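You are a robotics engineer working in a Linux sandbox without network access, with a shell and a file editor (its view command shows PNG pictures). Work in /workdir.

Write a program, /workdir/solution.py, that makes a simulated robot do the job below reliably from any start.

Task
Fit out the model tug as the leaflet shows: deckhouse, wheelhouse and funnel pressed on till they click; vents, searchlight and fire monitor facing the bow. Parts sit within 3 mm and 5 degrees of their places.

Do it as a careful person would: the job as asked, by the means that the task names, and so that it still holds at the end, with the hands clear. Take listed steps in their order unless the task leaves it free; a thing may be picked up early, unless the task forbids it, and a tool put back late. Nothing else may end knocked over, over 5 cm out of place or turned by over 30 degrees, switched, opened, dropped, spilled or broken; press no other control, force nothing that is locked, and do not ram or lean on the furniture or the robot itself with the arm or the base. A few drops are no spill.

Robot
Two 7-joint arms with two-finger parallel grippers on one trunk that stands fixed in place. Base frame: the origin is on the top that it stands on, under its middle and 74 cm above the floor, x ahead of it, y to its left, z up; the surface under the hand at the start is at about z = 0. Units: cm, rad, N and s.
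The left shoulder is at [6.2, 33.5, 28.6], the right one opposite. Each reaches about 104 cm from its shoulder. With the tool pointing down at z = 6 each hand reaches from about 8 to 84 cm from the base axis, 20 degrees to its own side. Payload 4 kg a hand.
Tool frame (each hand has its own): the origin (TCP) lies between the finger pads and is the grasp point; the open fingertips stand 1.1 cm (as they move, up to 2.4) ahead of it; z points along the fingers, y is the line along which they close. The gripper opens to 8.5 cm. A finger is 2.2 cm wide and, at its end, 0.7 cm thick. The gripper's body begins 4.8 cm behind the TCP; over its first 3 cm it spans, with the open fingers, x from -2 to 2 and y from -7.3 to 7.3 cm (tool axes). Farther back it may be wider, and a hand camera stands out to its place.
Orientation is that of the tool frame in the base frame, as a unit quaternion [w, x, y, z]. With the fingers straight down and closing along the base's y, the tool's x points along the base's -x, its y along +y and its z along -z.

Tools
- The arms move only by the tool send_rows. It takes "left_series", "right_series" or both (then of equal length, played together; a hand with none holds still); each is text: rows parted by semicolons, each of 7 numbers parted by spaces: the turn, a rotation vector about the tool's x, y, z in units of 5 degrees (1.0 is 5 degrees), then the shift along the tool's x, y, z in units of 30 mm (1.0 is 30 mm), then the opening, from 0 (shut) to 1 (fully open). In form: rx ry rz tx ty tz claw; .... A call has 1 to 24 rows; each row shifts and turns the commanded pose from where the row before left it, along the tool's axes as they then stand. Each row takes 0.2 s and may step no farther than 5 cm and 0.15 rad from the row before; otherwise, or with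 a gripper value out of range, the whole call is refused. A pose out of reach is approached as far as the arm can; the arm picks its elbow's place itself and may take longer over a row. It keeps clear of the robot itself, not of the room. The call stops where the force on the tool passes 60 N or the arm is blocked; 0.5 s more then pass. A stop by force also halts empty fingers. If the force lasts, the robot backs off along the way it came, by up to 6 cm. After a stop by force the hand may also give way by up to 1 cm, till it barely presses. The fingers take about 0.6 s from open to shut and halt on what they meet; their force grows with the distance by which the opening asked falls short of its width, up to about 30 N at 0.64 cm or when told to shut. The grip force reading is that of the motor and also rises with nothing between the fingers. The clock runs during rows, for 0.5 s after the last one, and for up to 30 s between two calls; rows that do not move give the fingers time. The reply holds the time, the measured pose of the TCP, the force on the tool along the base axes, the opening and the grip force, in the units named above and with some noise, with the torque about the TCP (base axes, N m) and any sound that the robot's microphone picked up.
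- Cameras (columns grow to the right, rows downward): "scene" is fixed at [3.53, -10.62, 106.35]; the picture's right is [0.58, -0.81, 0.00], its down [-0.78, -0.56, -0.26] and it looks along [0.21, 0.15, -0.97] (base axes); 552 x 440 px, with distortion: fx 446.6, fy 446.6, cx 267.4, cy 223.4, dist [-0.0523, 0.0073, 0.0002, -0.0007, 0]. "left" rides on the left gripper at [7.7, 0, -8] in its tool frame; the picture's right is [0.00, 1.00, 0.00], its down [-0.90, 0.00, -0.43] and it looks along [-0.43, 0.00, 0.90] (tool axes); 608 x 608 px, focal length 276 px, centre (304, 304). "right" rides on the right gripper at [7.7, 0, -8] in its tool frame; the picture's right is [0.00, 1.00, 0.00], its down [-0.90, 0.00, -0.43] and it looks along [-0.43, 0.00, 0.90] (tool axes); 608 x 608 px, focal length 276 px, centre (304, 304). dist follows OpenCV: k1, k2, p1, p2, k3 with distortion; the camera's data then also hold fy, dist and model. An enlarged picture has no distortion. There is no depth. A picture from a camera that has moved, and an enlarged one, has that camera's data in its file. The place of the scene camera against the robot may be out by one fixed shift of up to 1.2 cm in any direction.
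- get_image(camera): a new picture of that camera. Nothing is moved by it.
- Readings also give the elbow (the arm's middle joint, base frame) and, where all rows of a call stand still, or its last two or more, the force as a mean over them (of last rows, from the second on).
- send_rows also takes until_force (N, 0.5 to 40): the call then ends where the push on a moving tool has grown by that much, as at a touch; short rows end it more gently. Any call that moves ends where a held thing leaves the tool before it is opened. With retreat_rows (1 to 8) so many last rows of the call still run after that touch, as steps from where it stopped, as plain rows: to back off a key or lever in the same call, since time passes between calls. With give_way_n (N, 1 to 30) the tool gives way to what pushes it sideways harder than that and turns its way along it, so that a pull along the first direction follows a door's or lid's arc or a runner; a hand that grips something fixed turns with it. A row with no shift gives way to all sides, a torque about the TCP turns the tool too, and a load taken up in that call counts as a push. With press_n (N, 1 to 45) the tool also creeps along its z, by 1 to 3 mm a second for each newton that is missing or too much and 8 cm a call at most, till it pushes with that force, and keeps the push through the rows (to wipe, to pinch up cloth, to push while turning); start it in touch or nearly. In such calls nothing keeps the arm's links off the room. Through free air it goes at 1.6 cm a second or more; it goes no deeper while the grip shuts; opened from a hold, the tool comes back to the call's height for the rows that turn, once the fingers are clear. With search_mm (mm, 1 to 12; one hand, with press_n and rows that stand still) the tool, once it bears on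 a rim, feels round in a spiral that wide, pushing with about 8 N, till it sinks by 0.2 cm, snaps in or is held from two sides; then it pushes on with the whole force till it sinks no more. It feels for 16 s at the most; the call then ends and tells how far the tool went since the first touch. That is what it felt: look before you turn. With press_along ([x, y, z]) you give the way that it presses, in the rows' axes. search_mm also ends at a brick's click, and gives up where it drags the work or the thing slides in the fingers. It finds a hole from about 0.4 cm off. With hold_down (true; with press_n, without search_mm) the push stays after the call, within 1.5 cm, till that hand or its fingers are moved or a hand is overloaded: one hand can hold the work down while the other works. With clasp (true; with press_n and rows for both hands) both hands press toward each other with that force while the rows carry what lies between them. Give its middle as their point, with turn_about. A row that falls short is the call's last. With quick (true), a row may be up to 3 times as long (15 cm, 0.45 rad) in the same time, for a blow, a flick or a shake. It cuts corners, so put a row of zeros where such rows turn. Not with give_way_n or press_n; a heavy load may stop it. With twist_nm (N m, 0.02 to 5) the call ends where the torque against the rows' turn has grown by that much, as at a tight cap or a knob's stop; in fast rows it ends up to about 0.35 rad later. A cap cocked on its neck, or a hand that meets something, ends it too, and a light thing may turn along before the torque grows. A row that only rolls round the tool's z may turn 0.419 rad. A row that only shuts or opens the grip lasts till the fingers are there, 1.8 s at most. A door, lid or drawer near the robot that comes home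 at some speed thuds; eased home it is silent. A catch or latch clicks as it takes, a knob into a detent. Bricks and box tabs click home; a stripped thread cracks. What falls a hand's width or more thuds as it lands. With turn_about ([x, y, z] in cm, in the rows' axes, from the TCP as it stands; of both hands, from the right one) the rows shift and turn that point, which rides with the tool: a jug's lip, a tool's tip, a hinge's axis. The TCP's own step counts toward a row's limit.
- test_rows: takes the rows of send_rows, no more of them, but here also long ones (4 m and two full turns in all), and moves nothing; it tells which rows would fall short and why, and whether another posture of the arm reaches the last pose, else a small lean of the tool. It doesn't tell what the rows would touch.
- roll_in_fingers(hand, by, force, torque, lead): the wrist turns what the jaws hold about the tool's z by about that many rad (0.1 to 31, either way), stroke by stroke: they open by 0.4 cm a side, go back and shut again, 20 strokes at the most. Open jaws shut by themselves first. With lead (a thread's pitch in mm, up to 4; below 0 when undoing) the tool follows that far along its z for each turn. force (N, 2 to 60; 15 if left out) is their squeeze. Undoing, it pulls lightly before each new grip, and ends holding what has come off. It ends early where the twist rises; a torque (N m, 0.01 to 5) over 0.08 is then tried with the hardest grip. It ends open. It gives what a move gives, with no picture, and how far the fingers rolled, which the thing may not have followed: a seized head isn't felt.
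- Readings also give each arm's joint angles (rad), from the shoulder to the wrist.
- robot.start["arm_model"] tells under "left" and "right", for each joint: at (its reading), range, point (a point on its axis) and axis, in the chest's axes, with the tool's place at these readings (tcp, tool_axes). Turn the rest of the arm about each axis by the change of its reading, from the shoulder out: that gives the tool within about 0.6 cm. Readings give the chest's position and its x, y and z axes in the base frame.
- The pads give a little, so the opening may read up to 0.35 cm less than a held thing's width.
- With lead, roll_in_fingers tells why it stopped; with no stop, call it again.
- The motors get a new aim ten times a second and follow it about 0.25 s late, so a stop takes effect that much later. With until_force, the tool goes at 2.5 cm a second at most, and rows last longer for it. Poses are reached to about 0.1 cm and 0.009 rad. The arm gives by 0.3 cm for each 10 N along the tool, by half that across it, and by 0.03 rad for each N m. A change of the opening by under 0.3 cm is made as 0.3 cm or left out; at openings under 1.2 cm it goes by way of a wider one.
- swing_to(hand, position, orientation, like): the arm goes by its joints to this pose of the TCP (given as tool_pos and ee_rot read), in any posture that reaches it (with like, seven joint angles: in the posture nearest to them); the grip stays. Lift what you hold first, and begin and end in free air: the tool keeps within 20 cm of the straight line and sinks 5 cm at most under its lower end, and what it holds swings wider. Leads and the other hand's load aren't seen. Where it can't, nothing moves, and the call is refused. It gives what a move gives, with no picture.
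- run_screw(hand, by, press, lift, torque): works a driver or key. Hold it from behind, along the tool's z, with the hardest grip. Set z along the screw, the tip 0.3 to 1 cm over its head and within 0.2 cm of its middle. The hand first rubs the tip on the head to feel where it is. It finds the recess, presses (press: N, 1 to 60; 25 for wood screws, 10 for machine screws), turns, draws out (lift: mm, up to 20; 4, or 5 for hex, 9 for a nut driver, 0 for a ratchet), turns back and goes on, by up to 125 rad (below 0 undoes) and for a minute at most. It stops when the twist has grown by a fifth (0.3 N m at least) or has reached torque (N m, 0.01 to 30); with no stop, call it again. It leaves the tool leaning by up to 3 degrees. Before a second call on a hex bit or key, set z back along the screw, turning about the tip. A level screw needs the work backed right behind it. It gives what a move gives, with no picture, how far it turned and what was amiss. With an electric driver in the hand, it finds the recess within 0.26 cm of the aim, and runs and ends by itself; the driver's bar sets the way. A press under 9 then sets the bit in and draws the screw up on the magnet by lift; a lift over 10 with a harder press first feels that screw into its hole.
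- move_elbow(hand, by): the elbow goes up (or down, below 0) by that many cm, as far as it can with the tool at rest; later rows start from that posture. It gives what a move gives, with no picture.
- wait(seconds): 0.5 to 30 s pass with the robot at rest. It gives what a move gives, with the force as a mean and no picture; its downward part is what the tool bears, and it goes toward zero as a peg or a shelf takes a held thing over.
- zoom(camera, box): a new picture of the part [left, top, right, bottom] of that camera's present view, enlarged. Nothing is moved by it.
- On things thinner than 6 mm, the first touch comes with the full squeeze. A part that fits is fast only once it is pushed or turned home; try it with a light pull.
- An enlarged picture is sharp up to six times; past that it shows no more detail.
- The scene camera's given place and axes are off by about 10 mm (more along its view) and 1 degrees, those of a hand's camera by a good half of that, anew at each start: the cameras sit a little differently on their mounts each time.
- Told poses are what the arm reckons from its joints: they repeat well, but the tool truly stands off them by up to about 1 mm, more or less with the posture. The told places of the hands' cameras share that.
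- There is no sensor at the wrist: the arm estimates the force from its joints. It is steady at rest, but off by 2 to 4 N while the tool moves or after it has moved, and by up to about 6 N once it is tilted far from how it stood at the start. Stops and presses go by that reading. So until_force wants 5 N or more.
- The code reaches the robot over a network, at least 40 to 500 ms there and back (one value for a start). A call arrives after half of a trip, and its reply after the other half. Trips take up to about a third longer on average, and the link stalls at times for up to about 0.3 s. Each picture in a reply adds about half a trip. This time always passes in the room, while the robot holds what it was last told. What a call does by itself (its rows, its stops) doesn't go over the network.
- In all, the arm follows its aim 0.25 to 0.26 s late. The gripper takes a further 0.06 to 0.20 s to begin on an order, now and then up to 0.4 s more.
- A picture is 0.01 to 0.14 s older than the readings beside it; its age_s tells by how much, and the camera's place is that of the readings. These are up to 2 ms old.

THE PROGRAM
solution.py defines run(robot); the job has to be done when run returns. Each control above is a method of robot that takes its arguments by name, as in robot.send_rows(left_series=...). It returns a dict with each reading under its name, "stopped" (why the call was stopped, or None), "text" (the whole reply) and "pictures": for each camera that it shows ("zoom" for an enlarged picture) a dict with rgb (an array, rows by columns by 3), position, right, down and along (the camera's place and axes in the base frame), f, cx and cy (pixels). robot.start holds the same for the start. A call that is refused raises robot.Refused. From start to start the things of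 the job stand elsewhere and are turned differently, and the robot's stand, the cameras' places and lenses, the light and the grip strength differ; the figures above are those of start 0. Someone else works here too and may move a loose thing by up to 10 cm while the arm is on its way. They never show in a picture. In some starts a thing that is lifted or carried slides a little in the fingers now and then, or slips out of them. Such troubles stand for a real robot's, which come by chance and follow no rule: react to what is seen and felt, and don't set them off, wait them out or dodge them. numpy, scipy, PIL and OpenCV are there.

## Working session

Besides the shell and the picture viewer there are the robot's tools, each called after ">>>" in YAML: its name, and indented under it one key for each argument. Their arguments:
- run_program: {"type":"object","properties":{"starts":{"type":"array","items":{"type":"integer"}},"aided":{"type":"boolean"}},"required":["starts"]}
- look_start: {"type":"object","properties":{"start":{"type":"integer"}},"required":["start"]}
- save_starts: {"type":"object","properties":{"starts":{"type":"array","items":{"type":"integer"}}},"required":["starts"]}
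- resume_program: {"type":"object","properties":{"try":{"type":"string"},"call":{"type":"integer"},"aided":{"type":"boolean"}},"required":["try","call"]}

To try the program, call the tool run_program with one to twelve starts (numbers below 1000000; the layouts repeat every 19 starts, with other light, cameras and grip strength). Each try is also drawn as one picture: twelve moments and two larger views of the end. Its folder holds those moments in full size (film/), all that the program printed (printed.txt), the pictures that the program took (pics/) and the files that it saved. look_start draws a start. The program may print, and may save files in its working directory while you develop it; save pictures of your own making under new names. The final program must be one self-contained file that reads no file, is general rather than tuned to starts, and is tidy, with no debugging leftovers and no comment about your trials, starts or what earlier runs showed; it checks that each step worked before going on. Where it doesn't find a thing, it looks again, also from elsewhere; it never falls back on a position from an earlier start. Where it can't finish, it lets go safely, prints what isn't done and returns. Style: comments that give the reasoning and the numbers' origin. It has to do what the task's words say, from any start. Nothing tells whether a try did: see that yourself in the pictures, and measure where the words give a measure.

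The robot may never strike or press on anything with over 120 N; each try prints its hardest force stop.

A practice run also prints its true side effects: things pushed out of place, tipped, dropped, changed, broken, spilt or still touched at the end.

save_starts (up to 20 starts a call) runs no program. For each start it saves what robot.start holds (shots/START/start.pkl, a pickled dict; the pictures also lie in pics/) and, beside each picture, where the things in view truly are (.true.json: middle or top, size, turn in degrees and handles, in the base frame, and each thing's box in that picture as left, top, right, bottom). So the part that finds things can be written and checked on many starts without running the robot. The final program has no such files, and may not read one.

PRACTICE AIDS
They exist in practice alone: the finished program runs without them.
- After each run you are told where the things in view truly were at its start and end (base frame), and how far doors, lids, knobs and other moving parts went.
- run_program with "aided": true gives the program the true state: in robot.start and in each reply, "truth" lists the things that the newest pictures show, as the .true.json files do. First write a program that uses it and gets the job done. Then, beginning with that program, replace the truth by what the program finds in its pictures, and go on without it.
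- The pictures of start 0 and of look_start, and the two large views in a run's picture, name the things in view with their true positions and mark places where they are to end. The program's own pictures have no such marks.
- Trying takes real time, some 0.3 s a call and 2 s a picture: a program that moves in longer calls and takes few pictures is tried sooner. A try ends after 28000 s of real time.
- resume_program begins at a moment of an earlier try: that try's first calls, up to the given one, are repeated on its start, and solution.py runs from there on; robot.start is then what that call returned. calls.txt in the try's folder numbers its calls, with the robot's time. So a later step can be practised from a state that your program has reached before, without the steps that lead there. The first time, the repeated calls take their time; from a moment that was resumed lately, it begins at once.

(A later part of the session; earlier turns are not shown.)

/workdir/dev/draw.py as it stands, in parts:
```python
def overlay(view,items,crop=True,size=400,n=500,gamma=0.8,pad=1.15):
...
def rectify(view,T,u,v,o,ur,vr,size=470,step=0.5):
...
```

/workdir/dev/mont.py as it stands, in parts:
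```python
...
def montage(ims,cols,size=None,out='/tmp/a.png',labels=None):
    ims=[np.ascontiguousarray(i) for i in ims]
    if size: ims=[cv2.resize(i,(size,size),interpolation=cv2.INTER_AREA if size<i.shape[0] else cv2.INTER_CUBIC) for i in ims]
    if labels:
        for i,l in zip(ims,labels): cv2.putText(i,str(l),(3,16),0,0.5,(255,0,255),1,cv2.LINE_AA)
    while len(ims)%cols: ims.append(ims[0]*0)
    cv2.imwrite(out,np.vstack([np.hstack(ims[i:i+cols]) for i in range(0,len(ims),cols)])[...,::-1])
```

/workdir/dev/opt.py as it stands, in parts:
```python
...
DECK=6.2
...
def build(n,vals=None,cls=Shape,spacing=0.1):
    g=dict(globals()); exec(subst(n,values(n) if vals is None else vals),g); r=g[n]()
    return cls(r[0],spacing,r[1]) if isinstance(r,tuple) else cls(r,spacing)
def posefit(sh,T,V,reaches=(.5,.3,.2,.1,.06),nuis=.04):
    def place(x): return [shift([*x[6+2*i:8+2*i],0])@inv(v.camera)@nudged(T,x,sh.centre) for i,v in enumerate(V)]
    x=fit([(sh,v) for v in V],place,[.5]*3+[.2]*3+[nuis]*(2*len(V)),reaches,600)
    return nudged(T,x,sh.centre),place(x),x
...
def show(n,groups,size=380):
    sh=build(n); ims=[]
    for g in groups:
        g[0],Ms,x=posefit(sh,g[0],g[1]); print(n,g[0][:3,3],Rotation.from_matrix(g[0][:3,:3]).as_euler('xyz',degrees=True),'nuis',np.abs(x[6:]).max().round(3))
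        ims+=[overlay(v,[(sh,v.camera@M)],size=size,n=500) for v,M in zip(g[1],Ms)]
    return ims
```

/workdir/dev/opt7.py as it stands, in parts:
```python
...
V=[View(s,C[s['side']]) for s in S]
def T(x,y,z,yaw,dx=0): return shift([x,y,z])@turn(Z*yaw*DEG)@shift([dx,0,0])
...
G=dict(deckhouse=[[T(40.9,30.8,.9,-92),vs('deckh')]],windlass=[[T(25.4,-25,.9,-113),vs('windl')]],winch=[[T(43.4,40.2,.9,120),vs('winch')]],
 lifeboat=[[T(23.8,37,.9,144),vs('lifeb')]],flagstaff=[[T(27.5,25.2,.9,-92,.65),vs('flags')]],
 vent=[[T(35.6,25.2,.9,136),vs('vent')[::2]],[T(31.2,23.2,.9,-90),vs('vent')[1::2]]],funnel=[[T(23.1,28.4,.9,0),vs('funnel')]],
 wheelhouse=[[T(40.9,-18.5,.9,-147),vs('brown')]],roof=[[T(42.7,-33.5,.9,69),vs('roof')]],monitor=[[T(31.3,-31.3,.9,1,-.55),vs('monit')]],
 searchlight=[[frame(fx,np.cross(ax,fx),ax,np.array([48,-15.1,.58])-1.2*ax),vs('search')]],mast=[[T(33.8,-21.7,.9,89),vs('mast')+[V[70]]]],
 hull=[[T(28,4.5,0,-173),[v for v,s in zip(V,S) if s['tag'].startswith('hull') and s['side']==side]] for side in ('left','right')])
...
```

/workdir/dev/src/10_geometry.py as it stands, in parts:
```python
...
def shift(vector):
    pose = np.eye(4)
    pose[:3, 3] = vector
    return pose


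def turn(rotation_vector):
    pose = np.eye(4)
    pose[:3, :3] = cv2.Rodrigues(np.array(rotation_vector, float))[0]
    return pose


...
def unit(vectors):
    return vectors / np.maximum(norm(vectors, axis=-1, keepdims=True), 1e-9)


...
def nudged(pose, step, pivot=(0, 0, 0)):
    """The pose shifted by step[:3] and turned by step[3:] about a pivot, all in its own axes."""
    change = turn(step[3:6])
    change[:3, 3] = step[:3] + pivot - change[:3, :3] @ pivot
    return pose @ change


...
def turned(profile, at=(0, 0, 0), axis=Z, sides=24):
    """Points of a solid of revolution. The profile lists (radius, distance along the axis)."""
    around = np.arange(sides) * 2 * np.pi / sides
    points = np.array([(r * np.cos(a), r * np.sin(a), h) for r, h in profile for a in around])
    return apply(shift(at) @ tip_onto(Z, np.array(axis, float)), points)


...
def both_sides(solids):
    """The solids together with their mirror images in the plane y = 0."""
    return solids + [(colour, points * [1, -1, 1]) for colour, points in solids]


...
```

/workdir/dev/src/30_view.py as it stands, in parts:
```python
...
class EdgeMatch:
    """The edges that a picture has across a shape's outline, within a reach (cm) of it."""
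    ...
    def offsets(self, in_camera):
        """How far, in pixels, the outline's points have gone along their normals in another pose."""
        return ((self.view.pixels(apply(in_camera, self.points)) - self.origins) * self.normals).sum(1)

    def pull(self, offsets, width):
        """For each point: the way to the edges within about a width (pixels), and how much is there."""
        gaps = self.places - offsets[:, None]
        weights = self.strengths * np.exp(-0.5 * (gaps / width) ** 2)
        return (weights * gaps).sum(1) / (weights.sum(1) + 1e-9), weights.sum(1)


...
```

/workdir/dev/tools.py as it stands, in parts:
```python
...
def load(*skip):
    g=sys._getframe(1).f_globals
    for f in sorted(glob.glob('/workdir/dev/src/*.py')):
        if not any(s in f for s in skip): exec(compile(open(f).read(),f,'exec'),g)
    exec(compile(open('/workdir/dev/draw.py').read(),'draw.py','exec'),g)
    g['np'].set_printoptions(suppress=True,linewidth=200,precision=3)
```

View /tmp/a.png

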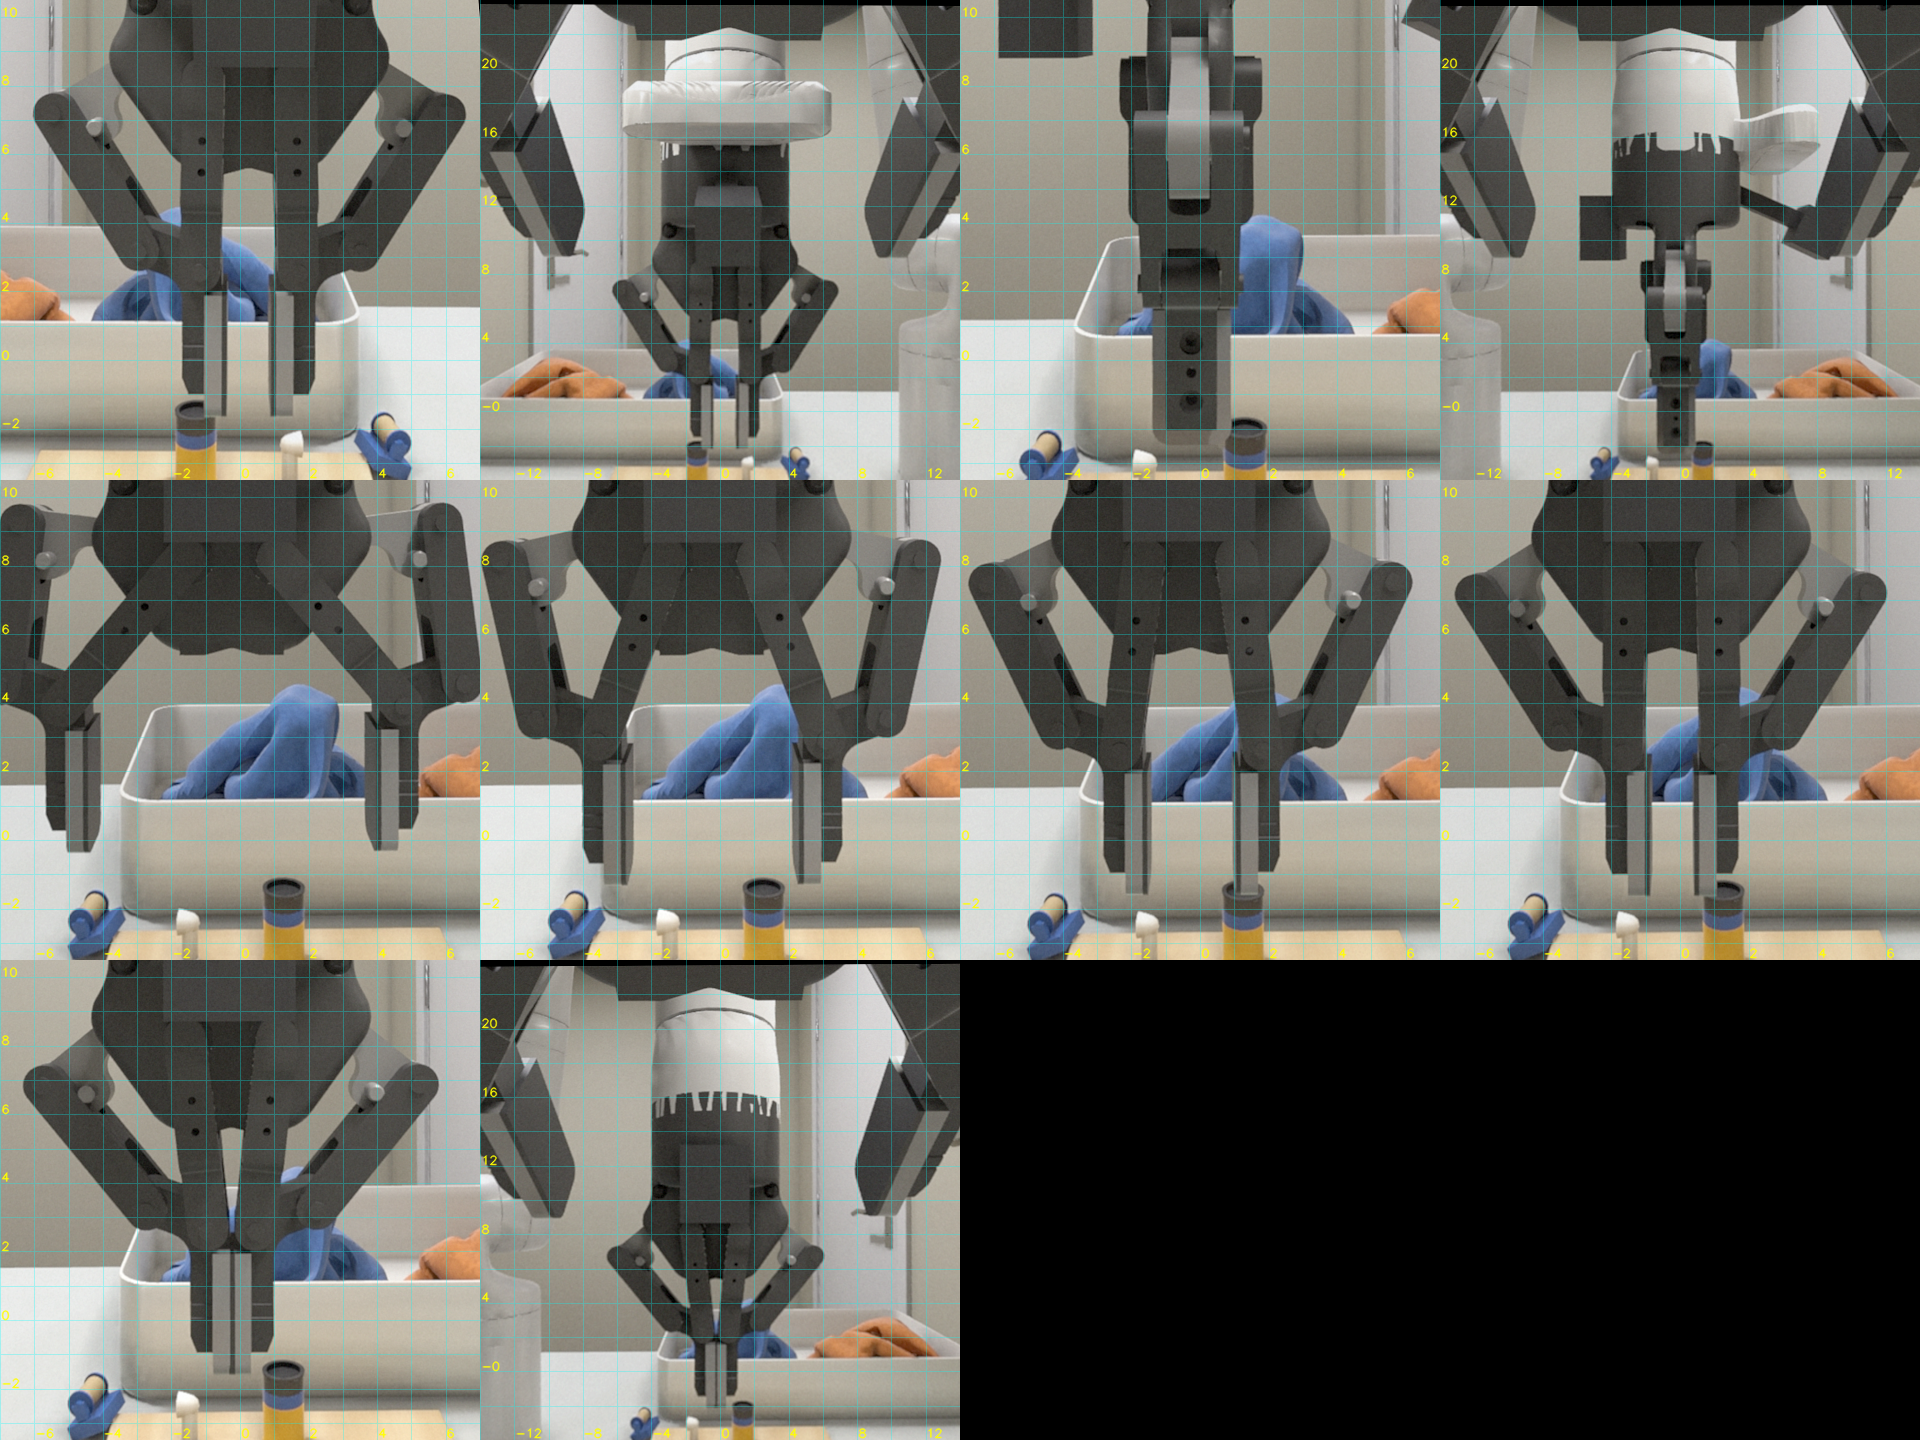

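```bash
cd /workdir/dev; export OMP_NUM_THREADS=1; cat > joint.py <<'E'
from opt7 import *
out={}
for side,names in (('left','deckhouse winch lifeboat flagstaff vent funnel'.split()),('right','windlass wheelhouse roof monitor mast'.split())):
    items=[]; obs=[]
    st=[]
    for n in names:
        sh=build(n)
        for g in G[n]:
            T0,Ms,x=posefit(sh,g[0],g[1])
            yaw=np.arctan2(T0[1,0],T0[0,0])
            items.append((n,shift([T0[0,3],T0[1,3],.9])@turn(Z*yaw)))
            for v,M in zip(g[1],Ms):
                xx=fit([(sh,v)],lambda x:[shift([x[0],x[1],0])@M],[.1,.1],[.1,.06],600); M=shift([*xx,0])@M
                m=EdgeMatch(sh,v,M,.05,600)
                if not m.length: continue
                key=tuple(v.told[:3,3].round(0))
                if key not in st: st.append(key)
                g_,f_=m.pull(np.zeros(len(m.points)),m.reach*.45)
                obs.append((len(items)-1,st.index(key),v,m,g_,np.sqrt(f_/(f_+.3))))
    ni=len(items)
    from scipy.optimize import least_squares
    for fs in (1e-5,.03):
        sp=np.r_[[1]*3,[.02]*3,fs,[1,1,.005,.2,.02]*ni,([.05]*3+[.001]*3)*len(st)]
        def res(x):
            r=[x/sp]
            for i,k,v,m,g_,w in obs:
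                a=x[7+5*i:12+5*i]; b=x[7+5*ni+6*k:][:6]
                M=np.diag([1+x[6],1+x[6],1,1])@inv(nudged(nudged(v.told,x),b))@items[i][1]@shift(a[:3])@turn(Z*a[3])@np.diag([1+a[4]]*3+[1])
                r.append((m.offsets(M)-g_)/m.scale*w/.06)
            return np.concatenate(r)
        s=least_squares(res,np.zeros(len(sp)),x_scale=sp); x=s.x; sd=np.sqrt(np.diag(inv(s.jac.T@s.jac)))
        print(side,'cost',s.cost.round(1),'mount',x[:3],x[3:6]/DEG,'f',x[6].round(4),'sd',sd[:7])
        for i,(n,T0) in enumerate(items): print('  ',n,T0[:3,3]+T0[:3,:3]@x[7+5*i:10+5*i],'scale',x[11+5*i].round(4),sd[11+5*i].round(4))
        print(x[7+5*ni:].reshape(-1,6)*[1,1,1,1/DEG,1/DEG,1/DEG])
        if fs<1e-3: out[side]=nudged(np.eye(4),x)
    print('old',C[side][:3,3],Rotation.from_matrix(C[side][:3,:3]).as_rotvec()/DEG)
pickle.dump(out,open('cal7b.pkl','wb'))
E
time python3 joint.py
```

```text
left cost 507.6 mount [-0.03   0.398  1.461] [ 0.304 -0.482 -0.223] f -0.0 sd [0.038 0.027 0.163 0.001 0.001 0.001 0.   ]
   deckhouse [40.812 30.866  0.912] scale -0.0038 0.0057
   winch [43.355 40.236  0.908] scale -0.0064 0.0058
   lifeboat [23.916 37.091  0.855] scale -0.0139 0.0057
   flagstaff [27.536 24.678  0.911] scale -0.0012 0.0058
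   vent [35.587 25.365  0.888] scale -0.011 0.0058
   vent [31.274 23.369  0.889] scale -0.0084 0.0058
   funnel [23.195 28.489  0.938] scale 0.0112 0.0059
[[ 0.001 -0.005  0.011  0.098  0.052  0.029]
 [-0.009  0.009  0.003 -0.047  0.075  0.061]
 [ 0.032  0.008 -0.006 -0.032 -0.126 -0.095]
 [-0.011 -0.01  -0.004  0.04   0.004 -0.02 ]
 [-0.013 -0.001 -0.001 -0.058 -0.006  0.025]]
left cost 501.5 mount [-0.033  0.405  1.491] [ 0.317 -0.474 -0.236] f -0.0026 sd [0.037 0.028 0.163 0.001 0.001 0.001 0.001]
   deckhouse [40.819 30.865  0.912] scale -0.0026 0.0057
   winch [43.362 40.246  0.908] scale -0.0054 0.0058
   lifeboat [23.903 37.093  0.857] scale -0.0128 0.0057
   flagstaff [27.531 24.667  0.911] scale -0.0 0.0058
   vent [35.59  25.356  0.886] scale -0.0097 0.0058
   vent [31.273 23.356  0.888] scale -0.0072 0.0058
   funnel [23.184 28.481  0.937] scale 0.0125 0.0059
[[ 0.008 -0.011  0.012  0.082  0.031  0.024]
 [-0.013  0.006  0.003 -0.043  0.088  0.062]
 [ 0.032  0.012 -0.011 -0.022 -0.123 -0.086]
 [-0.014 -0.005 -0.004  0.048  0.006 -0.022]
 [-0.012 -0.002  0.005 -0.064 -0.003  0.022]]
old [0.021 0.477 1.155] [ 0.386 -0.57  -0.146]
right cost 133.7 mount [0.287 0.358 0.346] [-0.375  0.095  0.225] f -0.0 sd [0.036 0.028 0.234 0.001 0.001 0.001 0.   ]
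   windlass [ 25.275 -25.063   0.905] scale 0.0037 0.0084
   wheelhouse [ 40.856 -18.529   0.903] scale -0.0002 0.0083
   roof [ 42.695 -33.614   0.902] scale 0.0028 0.0084
   monitor [ 30.707 -31.394   0.894] scale -0.0015 0.0085
   mast [ 33.722 -21.743   0.895] scale 0.0017 0.0084
[[-0.004 -0.002  0.016 -0.02   0.015  0.007]
 [-0.004 -0.004  0.002  0.036  0.01  -0.051]
 [ 0.003 -0.006 -0.007  0.009  0.011  0.02 ]
 [ 0.009  0.007 -0.005 -0.016 -0.026  0.012]
 [-0.003  0.007 -0.005 -0.01  -0.01   0.012]]
right cost 132.3 mount [0.283 0.359 0.384] [-0.372  0.101  0.219] f -0.0016 sd [0.036 0.028 0.234 0.001 0.001 0.001 0.001]
   windlass [ 25.276 -25.064   0.905] scale 0.0037 0.0084
   wheelhouse [ 40.857 -18.526   0.903] scale 0.0 0.0083
   roof [ 42.698 -33.613   0.903] scale 0.0028 0.0084
   monitor [ 30.708 -31.394   0.894] scale -0.0014 0.0085
   mast [ 33.723 -21.742   0.895] scale 0.0015 0.0084
[[-0.003 -0.005  0.015 -0.027  0.019  0.006]
 [-0.003 -0.006  0.004  0.035  0.01  -0.051]
 [ 0.003 -0.003 -0.01   0.018  0.007  0.022]
 [ 0.007  0.008 -0.006 -0.016 -0.025  0.013]
 [-0.004  0.006 -0.003 -0.011 -0.01   0.011]]
old [0.214 0.398 0.321] [-0.371  0.258  0.181]
real	0m25.042s
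user	0m22.677s
sys	0m2.296s
```

```bash
cd /workdir/dev; export OMP_NUM_THREADS=1; python3 - <<'E'
import pickle
C=pickle.load(open('cal7b.pkl','rb')); C['left'][2,3]=1.36; C['right'][2,3]=0.38; pickle.dump(C,open('cal7.pkl','wb'))
t=open('models.txt').read()
t=t.replace("peg(~4.4, 0, DECK, ~0.3, ~0.8)]","peg(~4.4, 0, DECK, ~0.3, ~0.8), peg(~-13.9, 0, DECK, ~0.25, ~0.8)]")
open('models.txt','w').write(t)
E
python3 - <<'E'
from opt7 import *
ims=show('hull',G['hull'],size=608)
sh=build('hull')
T0=G['hull'][1][0]
vv=G['hull'][1][1]
montage([overlay(v,[(sh,T0)],crop=False,size=608,n=2500) for v in (vv[0],vv[2],vv[4],vv[6],vv[9],vv[11])],3)
E
```

```text
hull [27.999  4.626 -0.117] [  -0.026   -0.248 -172.638] nuis 0.094
hull [27.847  4.449  0.046] [   0.068   -0.195 -172.66 ] nuis 0.074
```

View /tmp/a.png

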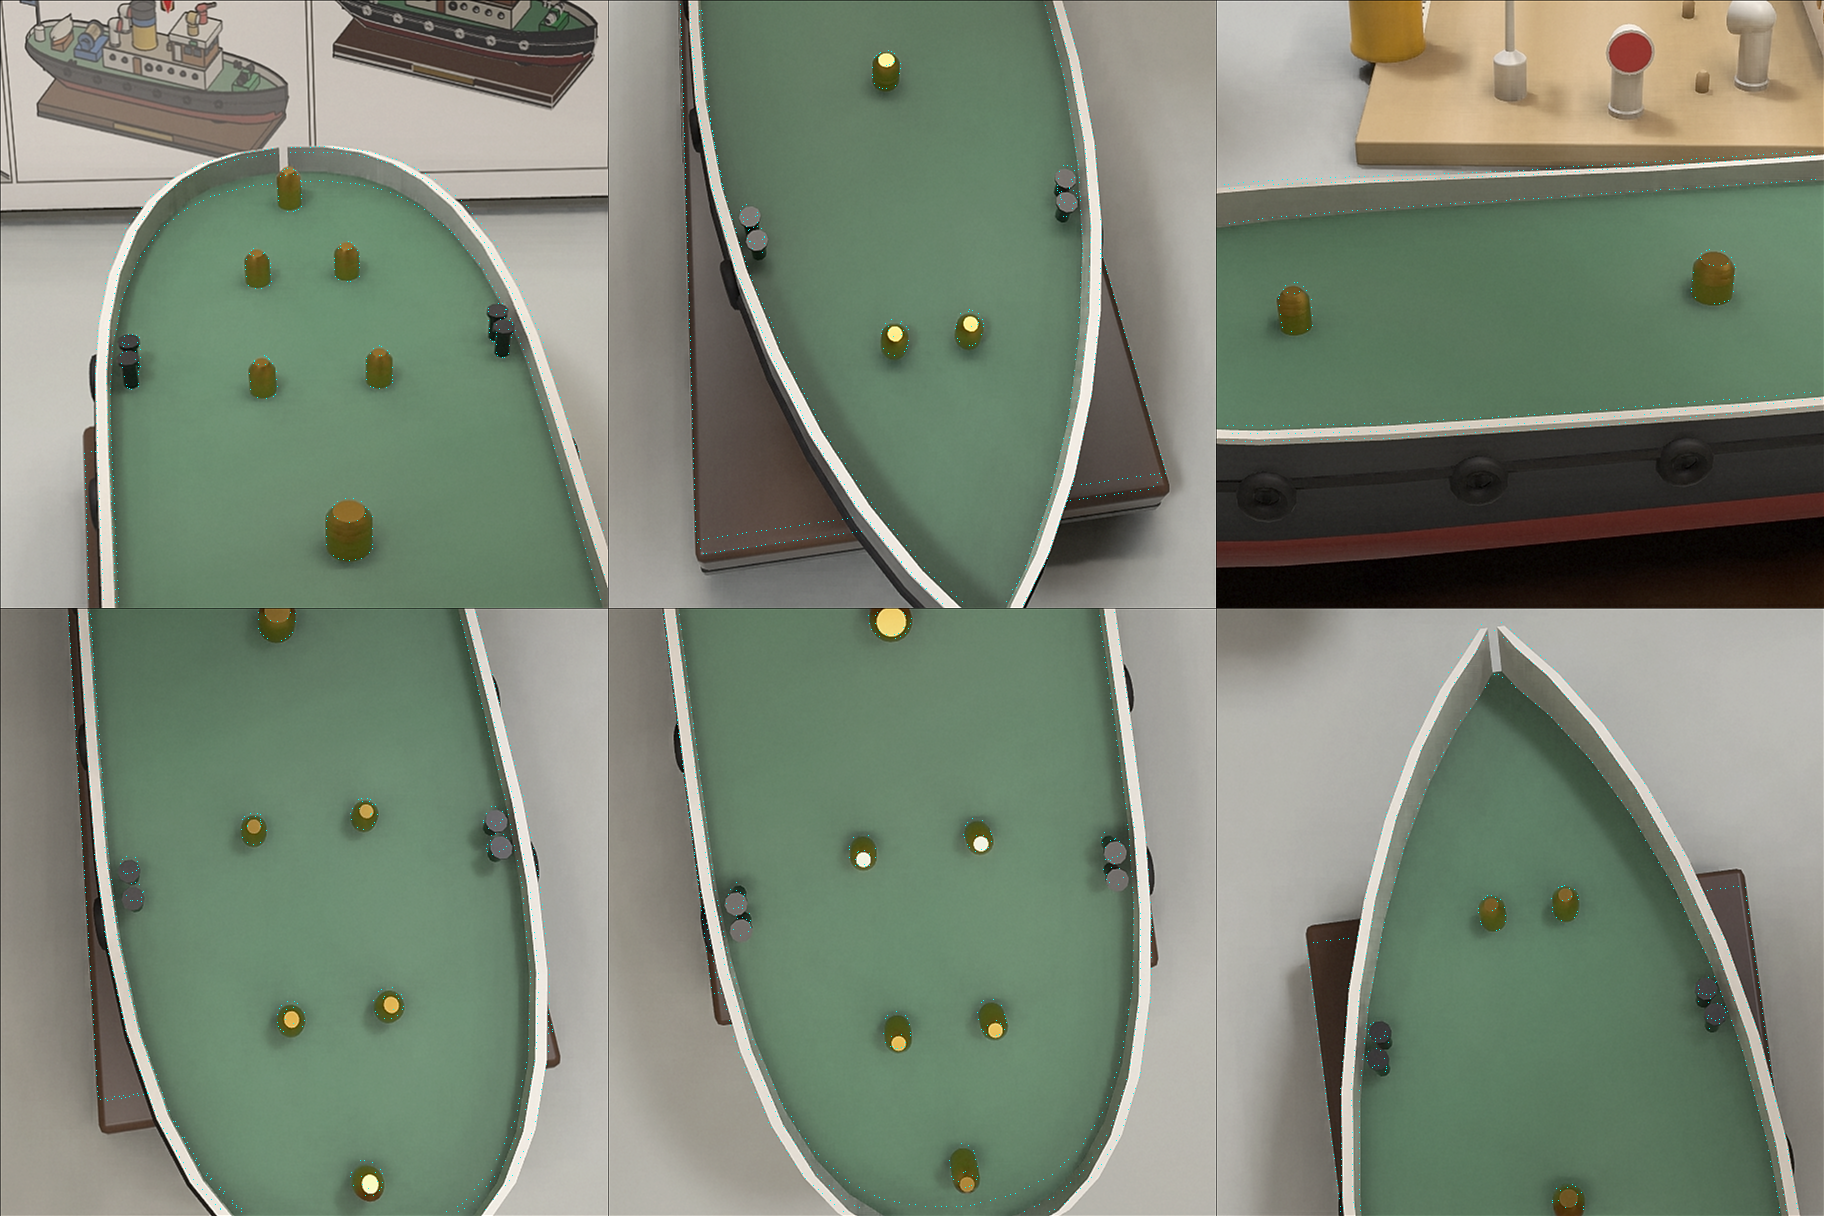

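```bash
cd /workdir/dev; export OMP_NUM_THREADS=1; python3 - <<'E'
from opt7 import *
sh=build('hull')
g=G['hull'][1]; g[0],Ms,x=posefit(sh,g[0],g[1])
vv=g[1]
Ts=[v.camera@M for v,M in zip(vv,Ms)]
gl=G['hull'][0]; gl[0],Ml,x=posefit(sh,gl[0],gl[1]); Tl=[v.camera@M for v,M in zip(gl[1],Ml)]
ims=[rectify(vv[9],Ts[9],X,Y,[0,0,6.9],(-16,-6),(-5,5),size=600),rectify(vv[11],Ts[11],X,Y,[0,0,7.3],(6,16),(-5,5),size=600),
 rectify(V[99],g[0],X,Z,[0,5,0],(-16,16),(-6,26),size=600,step=1),
 rectify(vv[3],Ts[3],X,Z,[0,0,0],(-16,-8),(2,10),size=600),rectify(vv[3],Ts[3],X,Z,[0,-3.5,0],(-10,-7),(5,8),size=600,step=.25),rectify(vv[5],Ts[5],X,Z,[0,0,0],(8,16),(2,10),size=600)]
montage(ims,3)
E
```

```text
(no output)
```

View /tmp/a.png

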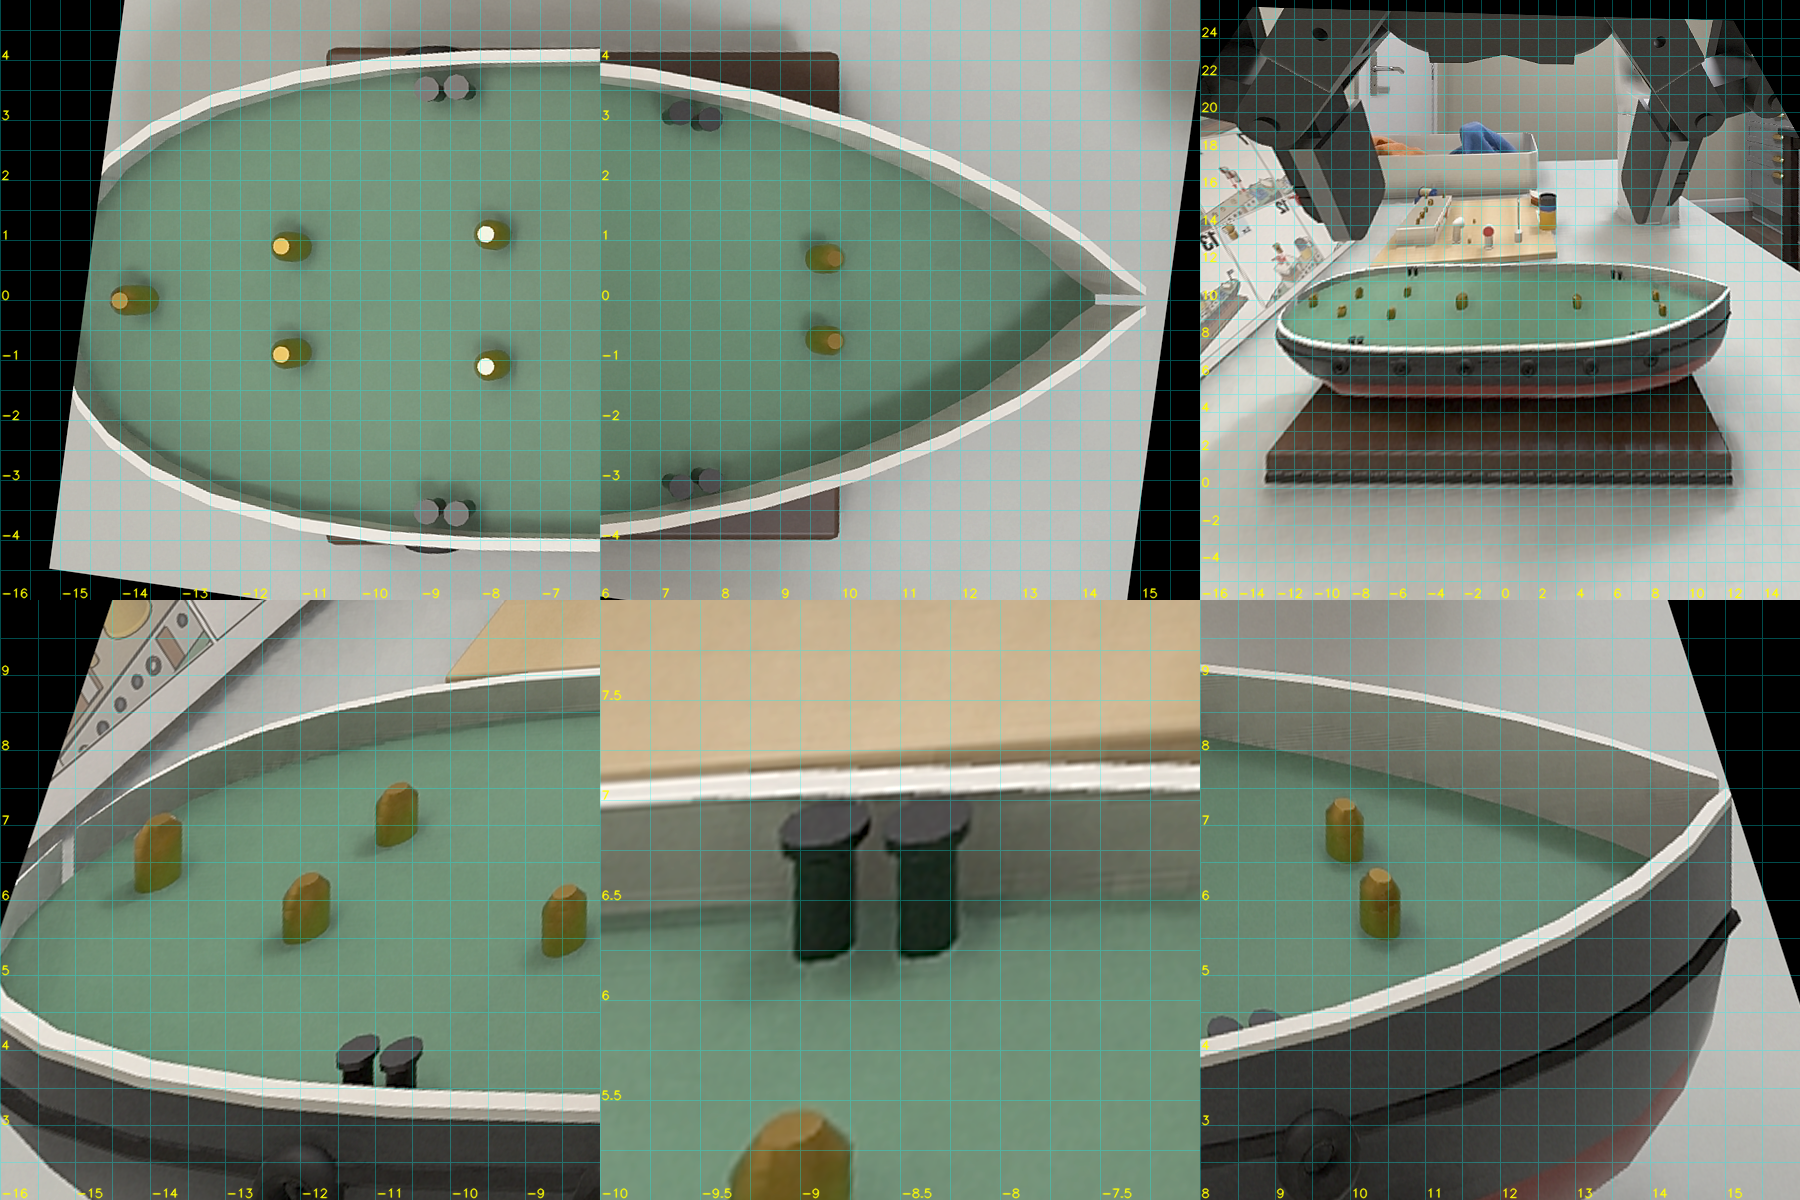

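```bash
cd /workdir/dev; export OMP_NUM_THREADS=1; python3 - <<'E'
t=open('models.txt').read()
t=t[:t.index('def hull')]+'''def hull():
    # The rail's outer top edge on the port side, from stern to bow.
    rail = np.array([(~-15.0, 0.1, ~6.9), (~-14.95, 0.9, ~6.9), (~-14.75, 1.65, ~6.9), (-14.3, ~2.33, ~6.9), (-13.6, ~2.95, ~6.9),
                     (-12.6, ~3.46, ~6.9), (-11.2, ~3.87, ~6.85), (-9.6, ~4.1, ~6.8), (-7.8, ~4.2, ~6.8), (-4, ~4.2, ~6.8),
                     (0, ~4.2, ~6.8), (3, ~4.2, ~6.9), (5, ~4.12, ~7.0), (7, ~3.88, ~7.05), (8.8, ~3.48, ~7.15),
                     (10.5, ~2.92, ~7.25), (11.9, ~2.3, ~7.35), (13.1, ~1.62, ~7.45), (14.1, ~0.92, ~7.5), (~14.95, 0.2, ~7.6)])
    inward = unit(np.cross(np.gradient(rail, axis=0), Z))
    inner, scupper = rail + ~0.2 * inward, (rail + ~0.1 * inward) * [1, 1, 0] + DECK * Z
    strips = np.stack([rail, inner, scupper, scupper - 0.1 * inward], 1)
    side = [(None, strips[i:i + 2].reshape(-1, 3)) for i in range(len(rail) - 1)]
    side += [peg(~-11.3, ~0.9, DECK, ~0.25, ~0.7), peg(~-7.9, ~1.1, DECK, ~0.25, ~0.7), peg(~10.1, ~0.7, DECK, ~0.25, ~0.7)]
    for x, y in ((~-8.9, ~3.5), (~-8.4, ~3.55), (~7.5, ~3.17), (~8.0, ~3.08)):
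        side += [("black", turned([(r, low), (r, high)], (x, y, DECK), sides=12))
                 for r, low, high in ((~0.14, 0, 0.6), (~0.2, ~0.58, ~0.66))]
    deck = np.vstack([scupper, scupper * [1, -1, 1]])
    body = np.vstack([deck * [1.005, 1.02, 0.99], deck * [0.97, 1.02, 0.7], deck * [0.8, 0.5, 0.3]])
    solids = [("deck", np.vstack([deck, deck * [0.9, 0.9, 0.9]])), (None, body), (None, box(12.5, 5.0, (0, 1.6))),
              peg(~-3.6, 0, DECK, ~0.4, ~0.8), peg(~4.4, 0, DECK, ~0.3, ~0.8), peg(~-13.9, 0, DECK, ~0.25, ~0.9)] + both_sides(side)
    lines = [rail, inner, rail - ~0.15 * Z]
    return solids, lines + [line * [1, -1, 1] for line in lines]
'''
open('models.txt','w').write(t)
E
time python3 opt7.py /tmp/a.png hull; tail -22 models.txt
```

```text
hull 0 rms 0.0282 maxchange 0.103
hull 1 rms 0.0172 maxchange 0.124
hull 2 rms 0.0158 maxchange 0.129


def hull():
    # The rail's outer top edge on the port side, from stern to bow.
    rail = np.array([(~-15.05, 0.1, ~6.88), (~-14.97, 0.9, ~6.87), (~-14.72, 1.65, ~6.93), (-14.3, ~2.34, ~6.88), (-13.6, ~2.91, ~6.84),
                     (-12.6, ~3.4, ~6.83), (-11.2, ~3.82, ~6.82), (-9.6, ~4.07, ~6.81), (-7.8, ~4.19, ~6.79), (-4, ~4.21, ~6.78),
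                     (0, ~4.21, ~6.88), (3, ~4.21, ~6.98), (5, ~4.13, ~7.04), (7, ~3.88, ~7.14), (8.8, ~3.49, ~7.26),
                     (10.5, ~2.95, ~7.38), (11.9, ~2.35, ~7.47), (13.1, ~1.69, ~7.56), (14.1, ~0.97, ~7.63), (~14.98, 0.2, ~7.69)])
    inward = unit(np.cross(np.gradient(rail, axis=0), Z))
    inner, scupper = rail + ~0.21 * inward, (rail + ~0.08 * inward) * [1, 1, 0] + DECK * Z
    strips = np.stack([rail, inner, scupper, scupper - 0.1 * inward], 1)
    side = [(None, strips[i:i + 2].reshape(-1, 3)) for i in range(len(rail) - 1)]
    side += [peg(~-11.31, ~0.9, DECK, ~0.24, ~0.71), peg(~-7.91, ~1.1, DECK, ~0.24, ~0.7), peg(~10.13, ~0.7, DECK, ~0.24, ~0.72)]
    for x, y in ((~-8.9, ~3.53), (~-8.41, ~3.56), (~7.53, ~3.18), (~8.03, ~3.08)):
        side += [("black", turned([(r, low), (r, high)], (x, y, DECK), sides=12))
                 for r, low, high in ((~0.15, 0, 0.6), (~0.21, ~0.67, ~0.67))]
    deck = np.vstack([scupper, scupper * [1, -1, 1]])
    body = np.vstack([deck * [1.005, 1.02, 0.99], deck * [0.97, 1.02, 0.7], deck * [0.8, 0.5, 0.3]])
    solids = [("deck", np.vstack([deck, deck * [0.9, 0.9, 0.9]])), (None, body), (None, box(12.5, 5.0, (0, 1.6))),
              peg(~-3.6, 0, DECK, ~0.39, ~0.85), peg(~4.42, 0, DECK, ~0.29, ~0.86), peg(~-13.91, 0, DECK, ~0.24, ~0.86)] + both_sides(side)
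    lines = [rail, inner, rail - ~0.11 * Z]
    return solids, lines + [line * [1, -1, 1] for line in lines]Traceback (most recent call last):
  File "/workdir/dev/opt7.py", line 16, in <module>
    save(n,optimise(n,G[n],count=800 if n!='hull' else 4000)); ims+=show(n,G[n])[:5]
                                                                    ~~~~^^^^^^^^
  File "/workdir/dev/opt.py", line 58, in show
    sh=build(n); ims=[]
  File "/workdir/dev/opt.py", line 17, in build
    return cls(r[0],spacing,r[1]) if isinstance(r,tuple) else cls(r,spacing)
           ~~~^^^^^^^^^^^^^^^^^^^
  File "/workdir/dev/src/10_geometry.py", line 116, in __init__
    hulls = [ConvexHull(points) for _, points in solids]
             ~~~~~~~~~~^^^^^^^^
  File "scipy/spatial/_qhull.pyx", line 2492, in scipy.spatial._qhull.ConvexHull.__init__
  File "scipy/spatial/_qhull.pyx", line 356, in scipy.spatial._qhull._Qhull.__init__
scipy.spatial._qhull.QhullError: QH6154 Qhull precision error: Initial simplex is flat (facet 1 is coplanar with the interior point)

While executing:  | qhull i Qt
Options selected for Qhull 2020.2.r 2020/08/31:
  run-id 788374382  incidence  Qtriangulate  _pre-merge  _zero-centrum
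  _max-width 0.42  Error-roundoff 1.3e-14  _one-merge 8.8e-14
  _near-inside 4.4e-13  Visible-distance 2.5e-14  U-max-coplanar 2.5e-14
  Width-outside 5.1e-14  _wide-facet 1.5e-13  _maxoutside 1e-13

The input to qhull appears to be less than 3 dimensional, or a
computation has overflowed.

Qhull could not construct a clearly convex simplex from points:
- p3(v4):  -8.9   3.7   6.9
- p9(v3):  -8.9   3.3   6.9
- p0(v2):  -8.7   3.5   6.9
- p6(v1):  -9.1   3.5   6.9

The center point is coplanar with a facet, or a vertex is coplanar
with a neighboring facet.  The maximum round off error for
computing distances is 1.3e-14.  The center point, facets and distances
to the center point are as follows:

center point     -8.9     3.53     6.87

facet p9 p0 p6 distance=    0
facet p3 p0 p6 distance=    0
facet p3 p9 p6 distance=    0
facet p3 p9 p0 distance=    0

These points either have a maximum or minimum x-coordinate, or
they maximize the determinant for k coordinates.  Trial points
are first selected from points that maximize a coordinate.

The min and max coordinates for each dimension are:
  0:     -9.11  -2.225e-308  difference= 9.11
  1:      3.32      3.74  difference= 0.42
  2:      6.87      6.87  difference=    0

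If the input should be full dimensional, you have several options that
may determine an initial simplex:
  - use 'QJ'  to joggle the input and make it full dimensional
  - use 'QbB' to scale the points to the unit cube
  - use 'QR0' to randomly rotate the input for different maximum points
  - use 'Qs'  to search all points for the initial simplex
  - use 'En'  to specify a maximum roundoff error less than 1.3e-14.
  - trace execution with 'T3' to see the determinant for each point.

If the input is lower dimensional:
  - use 'QJ' to joggle the input and make it full dimensional
  - use 'Qbk:0Bk:0' to delete coordinate k from the input.  You should
    pick the coordinate with the least range.  The hull will have the
    correct topology.
  - determine the flat containing the points, rotate the points
    into a coordinate plane, and delete the other coordinates.
  - add one or more points to make the input full dimensional.


real	0m49.831s
user	0m47.663s
sys	0m2.148s
```

```bash
cd /workdir/dev; export OMP_NUM_THREADS=1; sed -i 's/(~0.21, ~0.67, ~0.67)/(~0.21, 0.6, ~0.68)/' models.txt; python3 - <<'E'
import pickle,numpy as np
np.set_printoptions(suppress=True,linewidth=200,precision=3)
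s=pickle.load(open('/workdir/shots/0/start.pkl','rb'))
print(s.keys())
for side in ('left','right'):
    m=s['arm_model'][side]
    for k,v in m.items(): print(side,k,np.array(v).round(2).tolist())
for k in list(range(19))+[1000]:
    s=pickle.load(open(f'/workdir/shots/{k}/start.pkl','rb'))
    print(k,s['chest position'],np.array(s['left_tool_pos']).round(),np.array(s['right_tool_pos']).round(),np.array(s['left_joint angles']).round(1),np.array(s['right_joint angles']).round(1))
E
cat ../runs/005_start11/printed.txt | head -60
```

```text
dict_keys(['stopped', 'text', 'time_s', 'left_tool_pos', 'left_ee_rot', 'left_ft_force', 'left_torque', 'left_grip_width', 'left_grasp_force', 'left_joint angles', 'left_elbow', 'right_tool_pos', 'right_ee_rot', 'right_ft_force', 'right_torque', 'right_grip_width', 'right_grasp_force', 'right_joint angles', 'right_elbow', 'chest position', 'chest axes', 'pictures', 'arm_model'])
left at [0.29, 0.2, -0.44, 1.59, 0.09, 1.38, 2.41]
left range [[-3.05, 3.05], [-2.2, 2.2], [-3.05, 3.05], [0.03, 2.53], [-3.05, 3.05], [-2.04, 2.04], [-3.05, 3.05]]
left point [[6.0, 33.0, -12.83], [6.15, 33.52, 0.0], [10.28, 32.95, 20.64], [13.81, 31.3, 41.32], [28.56, 17.12, 37.31], [36.27, 10.15, 35.24], [36.26, 10.16, 18.49]]
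left axis [[0.0, 0.0, -1.0], [0.29, 0.96, 0.0], [0.19, -0.06, 0.98], [0.66, 0.75, -0.08], [0.73, -0.66, -0.2], [0.67, 0.74, 0.0], [0.0, 0.0, -1.0]]
begin 1798070386.816407
swing right [ 40. -33.  30.] [ 0.   -0.04 -0.03] [-0.    0.1   0.    1.78 -0.    1.26  1.57] [-0.09  0.01 -0.1  -0.01  0.01  0.   -0.01] None 3.5 2.6
swing left [32.  8. 22.] [ 0.    0.   -0.01] [ 0.76  0.23  0.    1.9  -0.    1.01  0.29] [-0.02  0.   -0.03 -0.    0.01 -0.   -0.01] None 10.6 4.2
[0, 0, 0] 1 0 {} 1.1s [0.01 0.01 0.  ] [ 0.04 -0.16 -0.26] [2.1, 0.6, -2.0] 8.51 0.0 11.3 None
[0, 0, 0] 1 5 {} 1.0s [0.01 0.01 0.  ] [ 0.2  -0.11 -0.26] [2.2, 0.8, -2.1] 8.51 0.1 13.2 None
[0.05, 0, 0] 1 0 {} 0.6s [0.01 0.01 0.  ] [ 0.2  -0.11 -0.26] [2.1, 0.7, -2.2] 8.51 0.1 13.9 None
[0.05, 0, 0] 1 0 {} 0.6s [0.1  0.   0.02] [ 0.04 -0.16 -0.26] [2.0, 0.8, -2.3] 8.51 0.2 14.8 None
[0.02, 0, 0] 1 0 {} 0.5s [0.09 0.   0.  ] [ 0.2  -0.11 -0.26] [2.0, 0.8, -2.3] 8.51 0.0 15.6 None
[-0.12, 0, 0] 1 0 {} 1.0s [ 0.01  0.01 -0.02] [ 0.2  -0.11 -0.26] [2.2, 0.3, -1.6] 8.51 0.1 16.4 None
[0, 0.05, 0] 1 0 {} 0.5s [ 0.02  0.01 -0.01] [ 0.04 -0.16 -0.26] [2.0, 0.4, -2.0] 8.51 0.2 17.2 None
[0, 0.05, 0] 1 0 {} 0.5s [ 0.05  0.11 -0.02] [ 0.2  -0.11 -0.26] [1.9, 0.1, -1.8] 8.51 0.0 18.0 None
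[0, -0.1, 0] 1 0 {} 0.5s [0.01 0.02 0.01] [ 0.04 -0.16 -0.26] [2.4, 0.9, -1.5] 8.51 0.1 18.8 None
[0, 0, 0.05] 1 0 {} 0.5s [0.  0.  0.1] [ 0.2  -0.11 -0.26] [1.9, 0.7, -2.0] 8.51 0.0 19.6 None
[0, 0, -0.05] 1 0 {} 0.6s [-0.01  0.02 -0.02] [ 0.2  -0.11 -0.26] [2.0, 0.7, -1.5] 8.51 0.0 20.4 None
[0, 0, 0] 1 0 {} 0.5s [-0.01  0.02 -0.01] [ 0.04 -0.16 -0.26] [2.2, 0.6, -1.6] 8.51 0.0 21.2 None
[0, 0, -2] 4 0 {} 1.5s [-0.01  0.03 -2.05] [ 0.2  -0.11 -0.26] [1.2, 0.1, 0.1] 8.51 0.0 22.6 None
[0, 0, 0] 1 3 {} 0.8s [ 0.    0.03 -2.01] [ 0.04 -0.16 -0.26] [1.2, -0.1, 0.3] 8.51 0.1 24.0 None
[0, 0, 0] 1 3 {} 0.8s [ 0.    0.03 -2.01] [ 0.2  -0.11 -0.26] [1.2, -0.2, 0.1] 8.51 0.0 25.4 None
[0, 0, 2] 4 0 {} 0.8s [-0.04  0.03 -0.01] [ 0.04 -0.16 -0.26] [0.4, -0.6, -1.0] 8.51 0.1 26.8 None
[0, 0, 0] 1 3 {} 1.3s [-0.04  0.03 -0.04] [ 0.2  -0.11 -0.26] [0.4, -0.5, -1.1] 8.51 0.1 28.2 None
[0, 0, -2] 16 0 {'until_force': 8} 2.1s [-0.02 -0.03 -2.05] [ 0.2  -0.11 -0.26] [0.8, -0.5, 0.2] 8.51 0.0 32.0 None
[0, 0, 0] 1 3 {} 1.4s [-0.02 -0.03 -2.03] [ 0.04 -0.16 -0.26] [0.9, -0.6, 0.2] 8.51 0.0 33.4 None
[0, 0, 2] 16 0 {} 2.1s [0.02 0.02 0.01] [ 0.04 -0.16 -0.26] [0.5, -0.2, -1.7] 8.51 0.1 37.2 None
[0, 0, 0] 1 3 {} 1.3s [ 0.01  0.03 -0.02] [ 0.2  -0.11 -0.26] [0.5, -0.3, -1.7] 8.51 0.0 38.6 None
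[4, 0, 0] 2 0 {} 0.8s [ 3.97  0.   -0.03] [ 0.1  -0.06 -0.26] [0.8, 0.0, -0.7] 8.51 0.0 39.6 None
[0, 0, 0] 1 3 {} 1.2s [3.98 0.05 0.  ] [ 0.04 -0.16 -0.26] [0.8, 0.2, -0.9] 8.51 0.1 41.0 None
[-4, 0, 0] 2 0 {} 0.7s [-0.02 -0.03  0.02] [ 0.14 -0.21 -0.26] [2.2, 0.1, -0.3] 8.51 0.0 42.0 None
[0, 0, 0] 1 3 {} 0.8s [-0.01 -0.01 -0.01] [ 0.2  -0.11 -0.26] [2.6, 0.3, -0.1] 8.51 0.1 43.4 None
wait [-0.01 -0.01 -0.01] [ 0.2  -0.11 -0.26] [2.5, 0.2, -0.1] 8.51 0.0 46.0 None
time_s: 46.0
left_tool_pos: [31.99, 7.99, 21.98]
left_ee_rot: [-0.002, 0.865, -0.502, 0.0]
left_ft_force: [2.5, 0.2, -0.1]
left_mean force: [2.43, 0.17, -0.16]
left_torque: [0.04, 0.48, 0.08]
left_grip_width: 8.51
left_grasp_force: 0.0
left_joint angles: [0.726, 0.227, -0.047, 1.902, 0.016, 1.012, 0.269]
left_elbow: [13.41, 27.1, 69.6]
right_tool_pos: [40.02, -33.02, 29.98]
right_ee_rot: [-0.001, 0.705, 0.709, -0.001]
right_ft_force: [0.6, 1.2, 0.6]
right_mean force: [0.53, 1.23, 0.66]
right_torque: [-0.16, 0.03, 0.06]
right_grip_width: 8.51
right_grasp_force: 0.1
right_joint angles: [-0.094, 0.103, -0.101, 1.777, 0.012, 1.265, 1.566]
right_elbow: [10.19, -33.89, 70.38]
chest position: [-0.0, -0.0, 28.57]
chest axes: [[1.0, 0.0, 0.0], [0.0, 1.0, 0.0], [0.0, 0.0, 1.0]]
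{'stopped': None, 'text': 'left hand would fall short: row 3, 4 (row 3: joint 6, 7 at its end (1 is at the shoulder); short by 0.2 cm and 1.047 rad; another posture of the arm reaches the last pose)', 'left hand would fall short': 'row 3, 4 (row 3: joint 6, 7 at its end (1 is at the shoulder); short by 0.2 cm and 1.047 rad; another posture of the arm reaches the last pose)', 'pictures': {}}
{'stopped': None, 'text': 'every row is in reach', 'every row is in reach': '', 'pictures': {}}
swing right [32.  -5.1 30.1] [ 0.   -0.02 -0.03] [ 0.16  0.06  0.    2.22 -1.07  1.03 -1.07] [-0.09  0.   -0.1   0.   -0.   -0.01 -0.  ] None 51.1 7.1
swing left [32.  8. 20.] [-0.03  0.   -0.01] [ 0.76  0.25  0.    1.94 -0.    0.95  0.81] [-0.02  0.   -0.03  0.    0.01  0.   -0.01] None 12.5 1.7
0.15 1.29 0.0 60.3
swing left [32.  8. 20.] [ 0.02 -0.01  0.04] [ 0.76  0.25  0.    1.94 -0.    0.95 -0.76] [-0.01  0.   -0.01 -0.    0.    0.   -0.  ] None 5.6 3.5
0.15 1.29 0.1 67.2
swing left [32.  8. 20.] [ 0.    0.02 -0.03] [ 0.76  0.25  0.    1.94 -0.    0.95 -2.33] [ 0.02  0.    0.03  0.   -0.01  0.    0.01] None 5.6 3.3
1 8.47 0.1 74.6
0.6 5.09 0.1 76.4Traceback (most recent call last):
  File "<stdin>", line 7, in <module>
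numpy._core._exceptions._UFuncOutputCastingError: Cannot cast ufunc 'multiply' output from dtype('float64') to dtype('bool') with casting rule 'same_kind'
```

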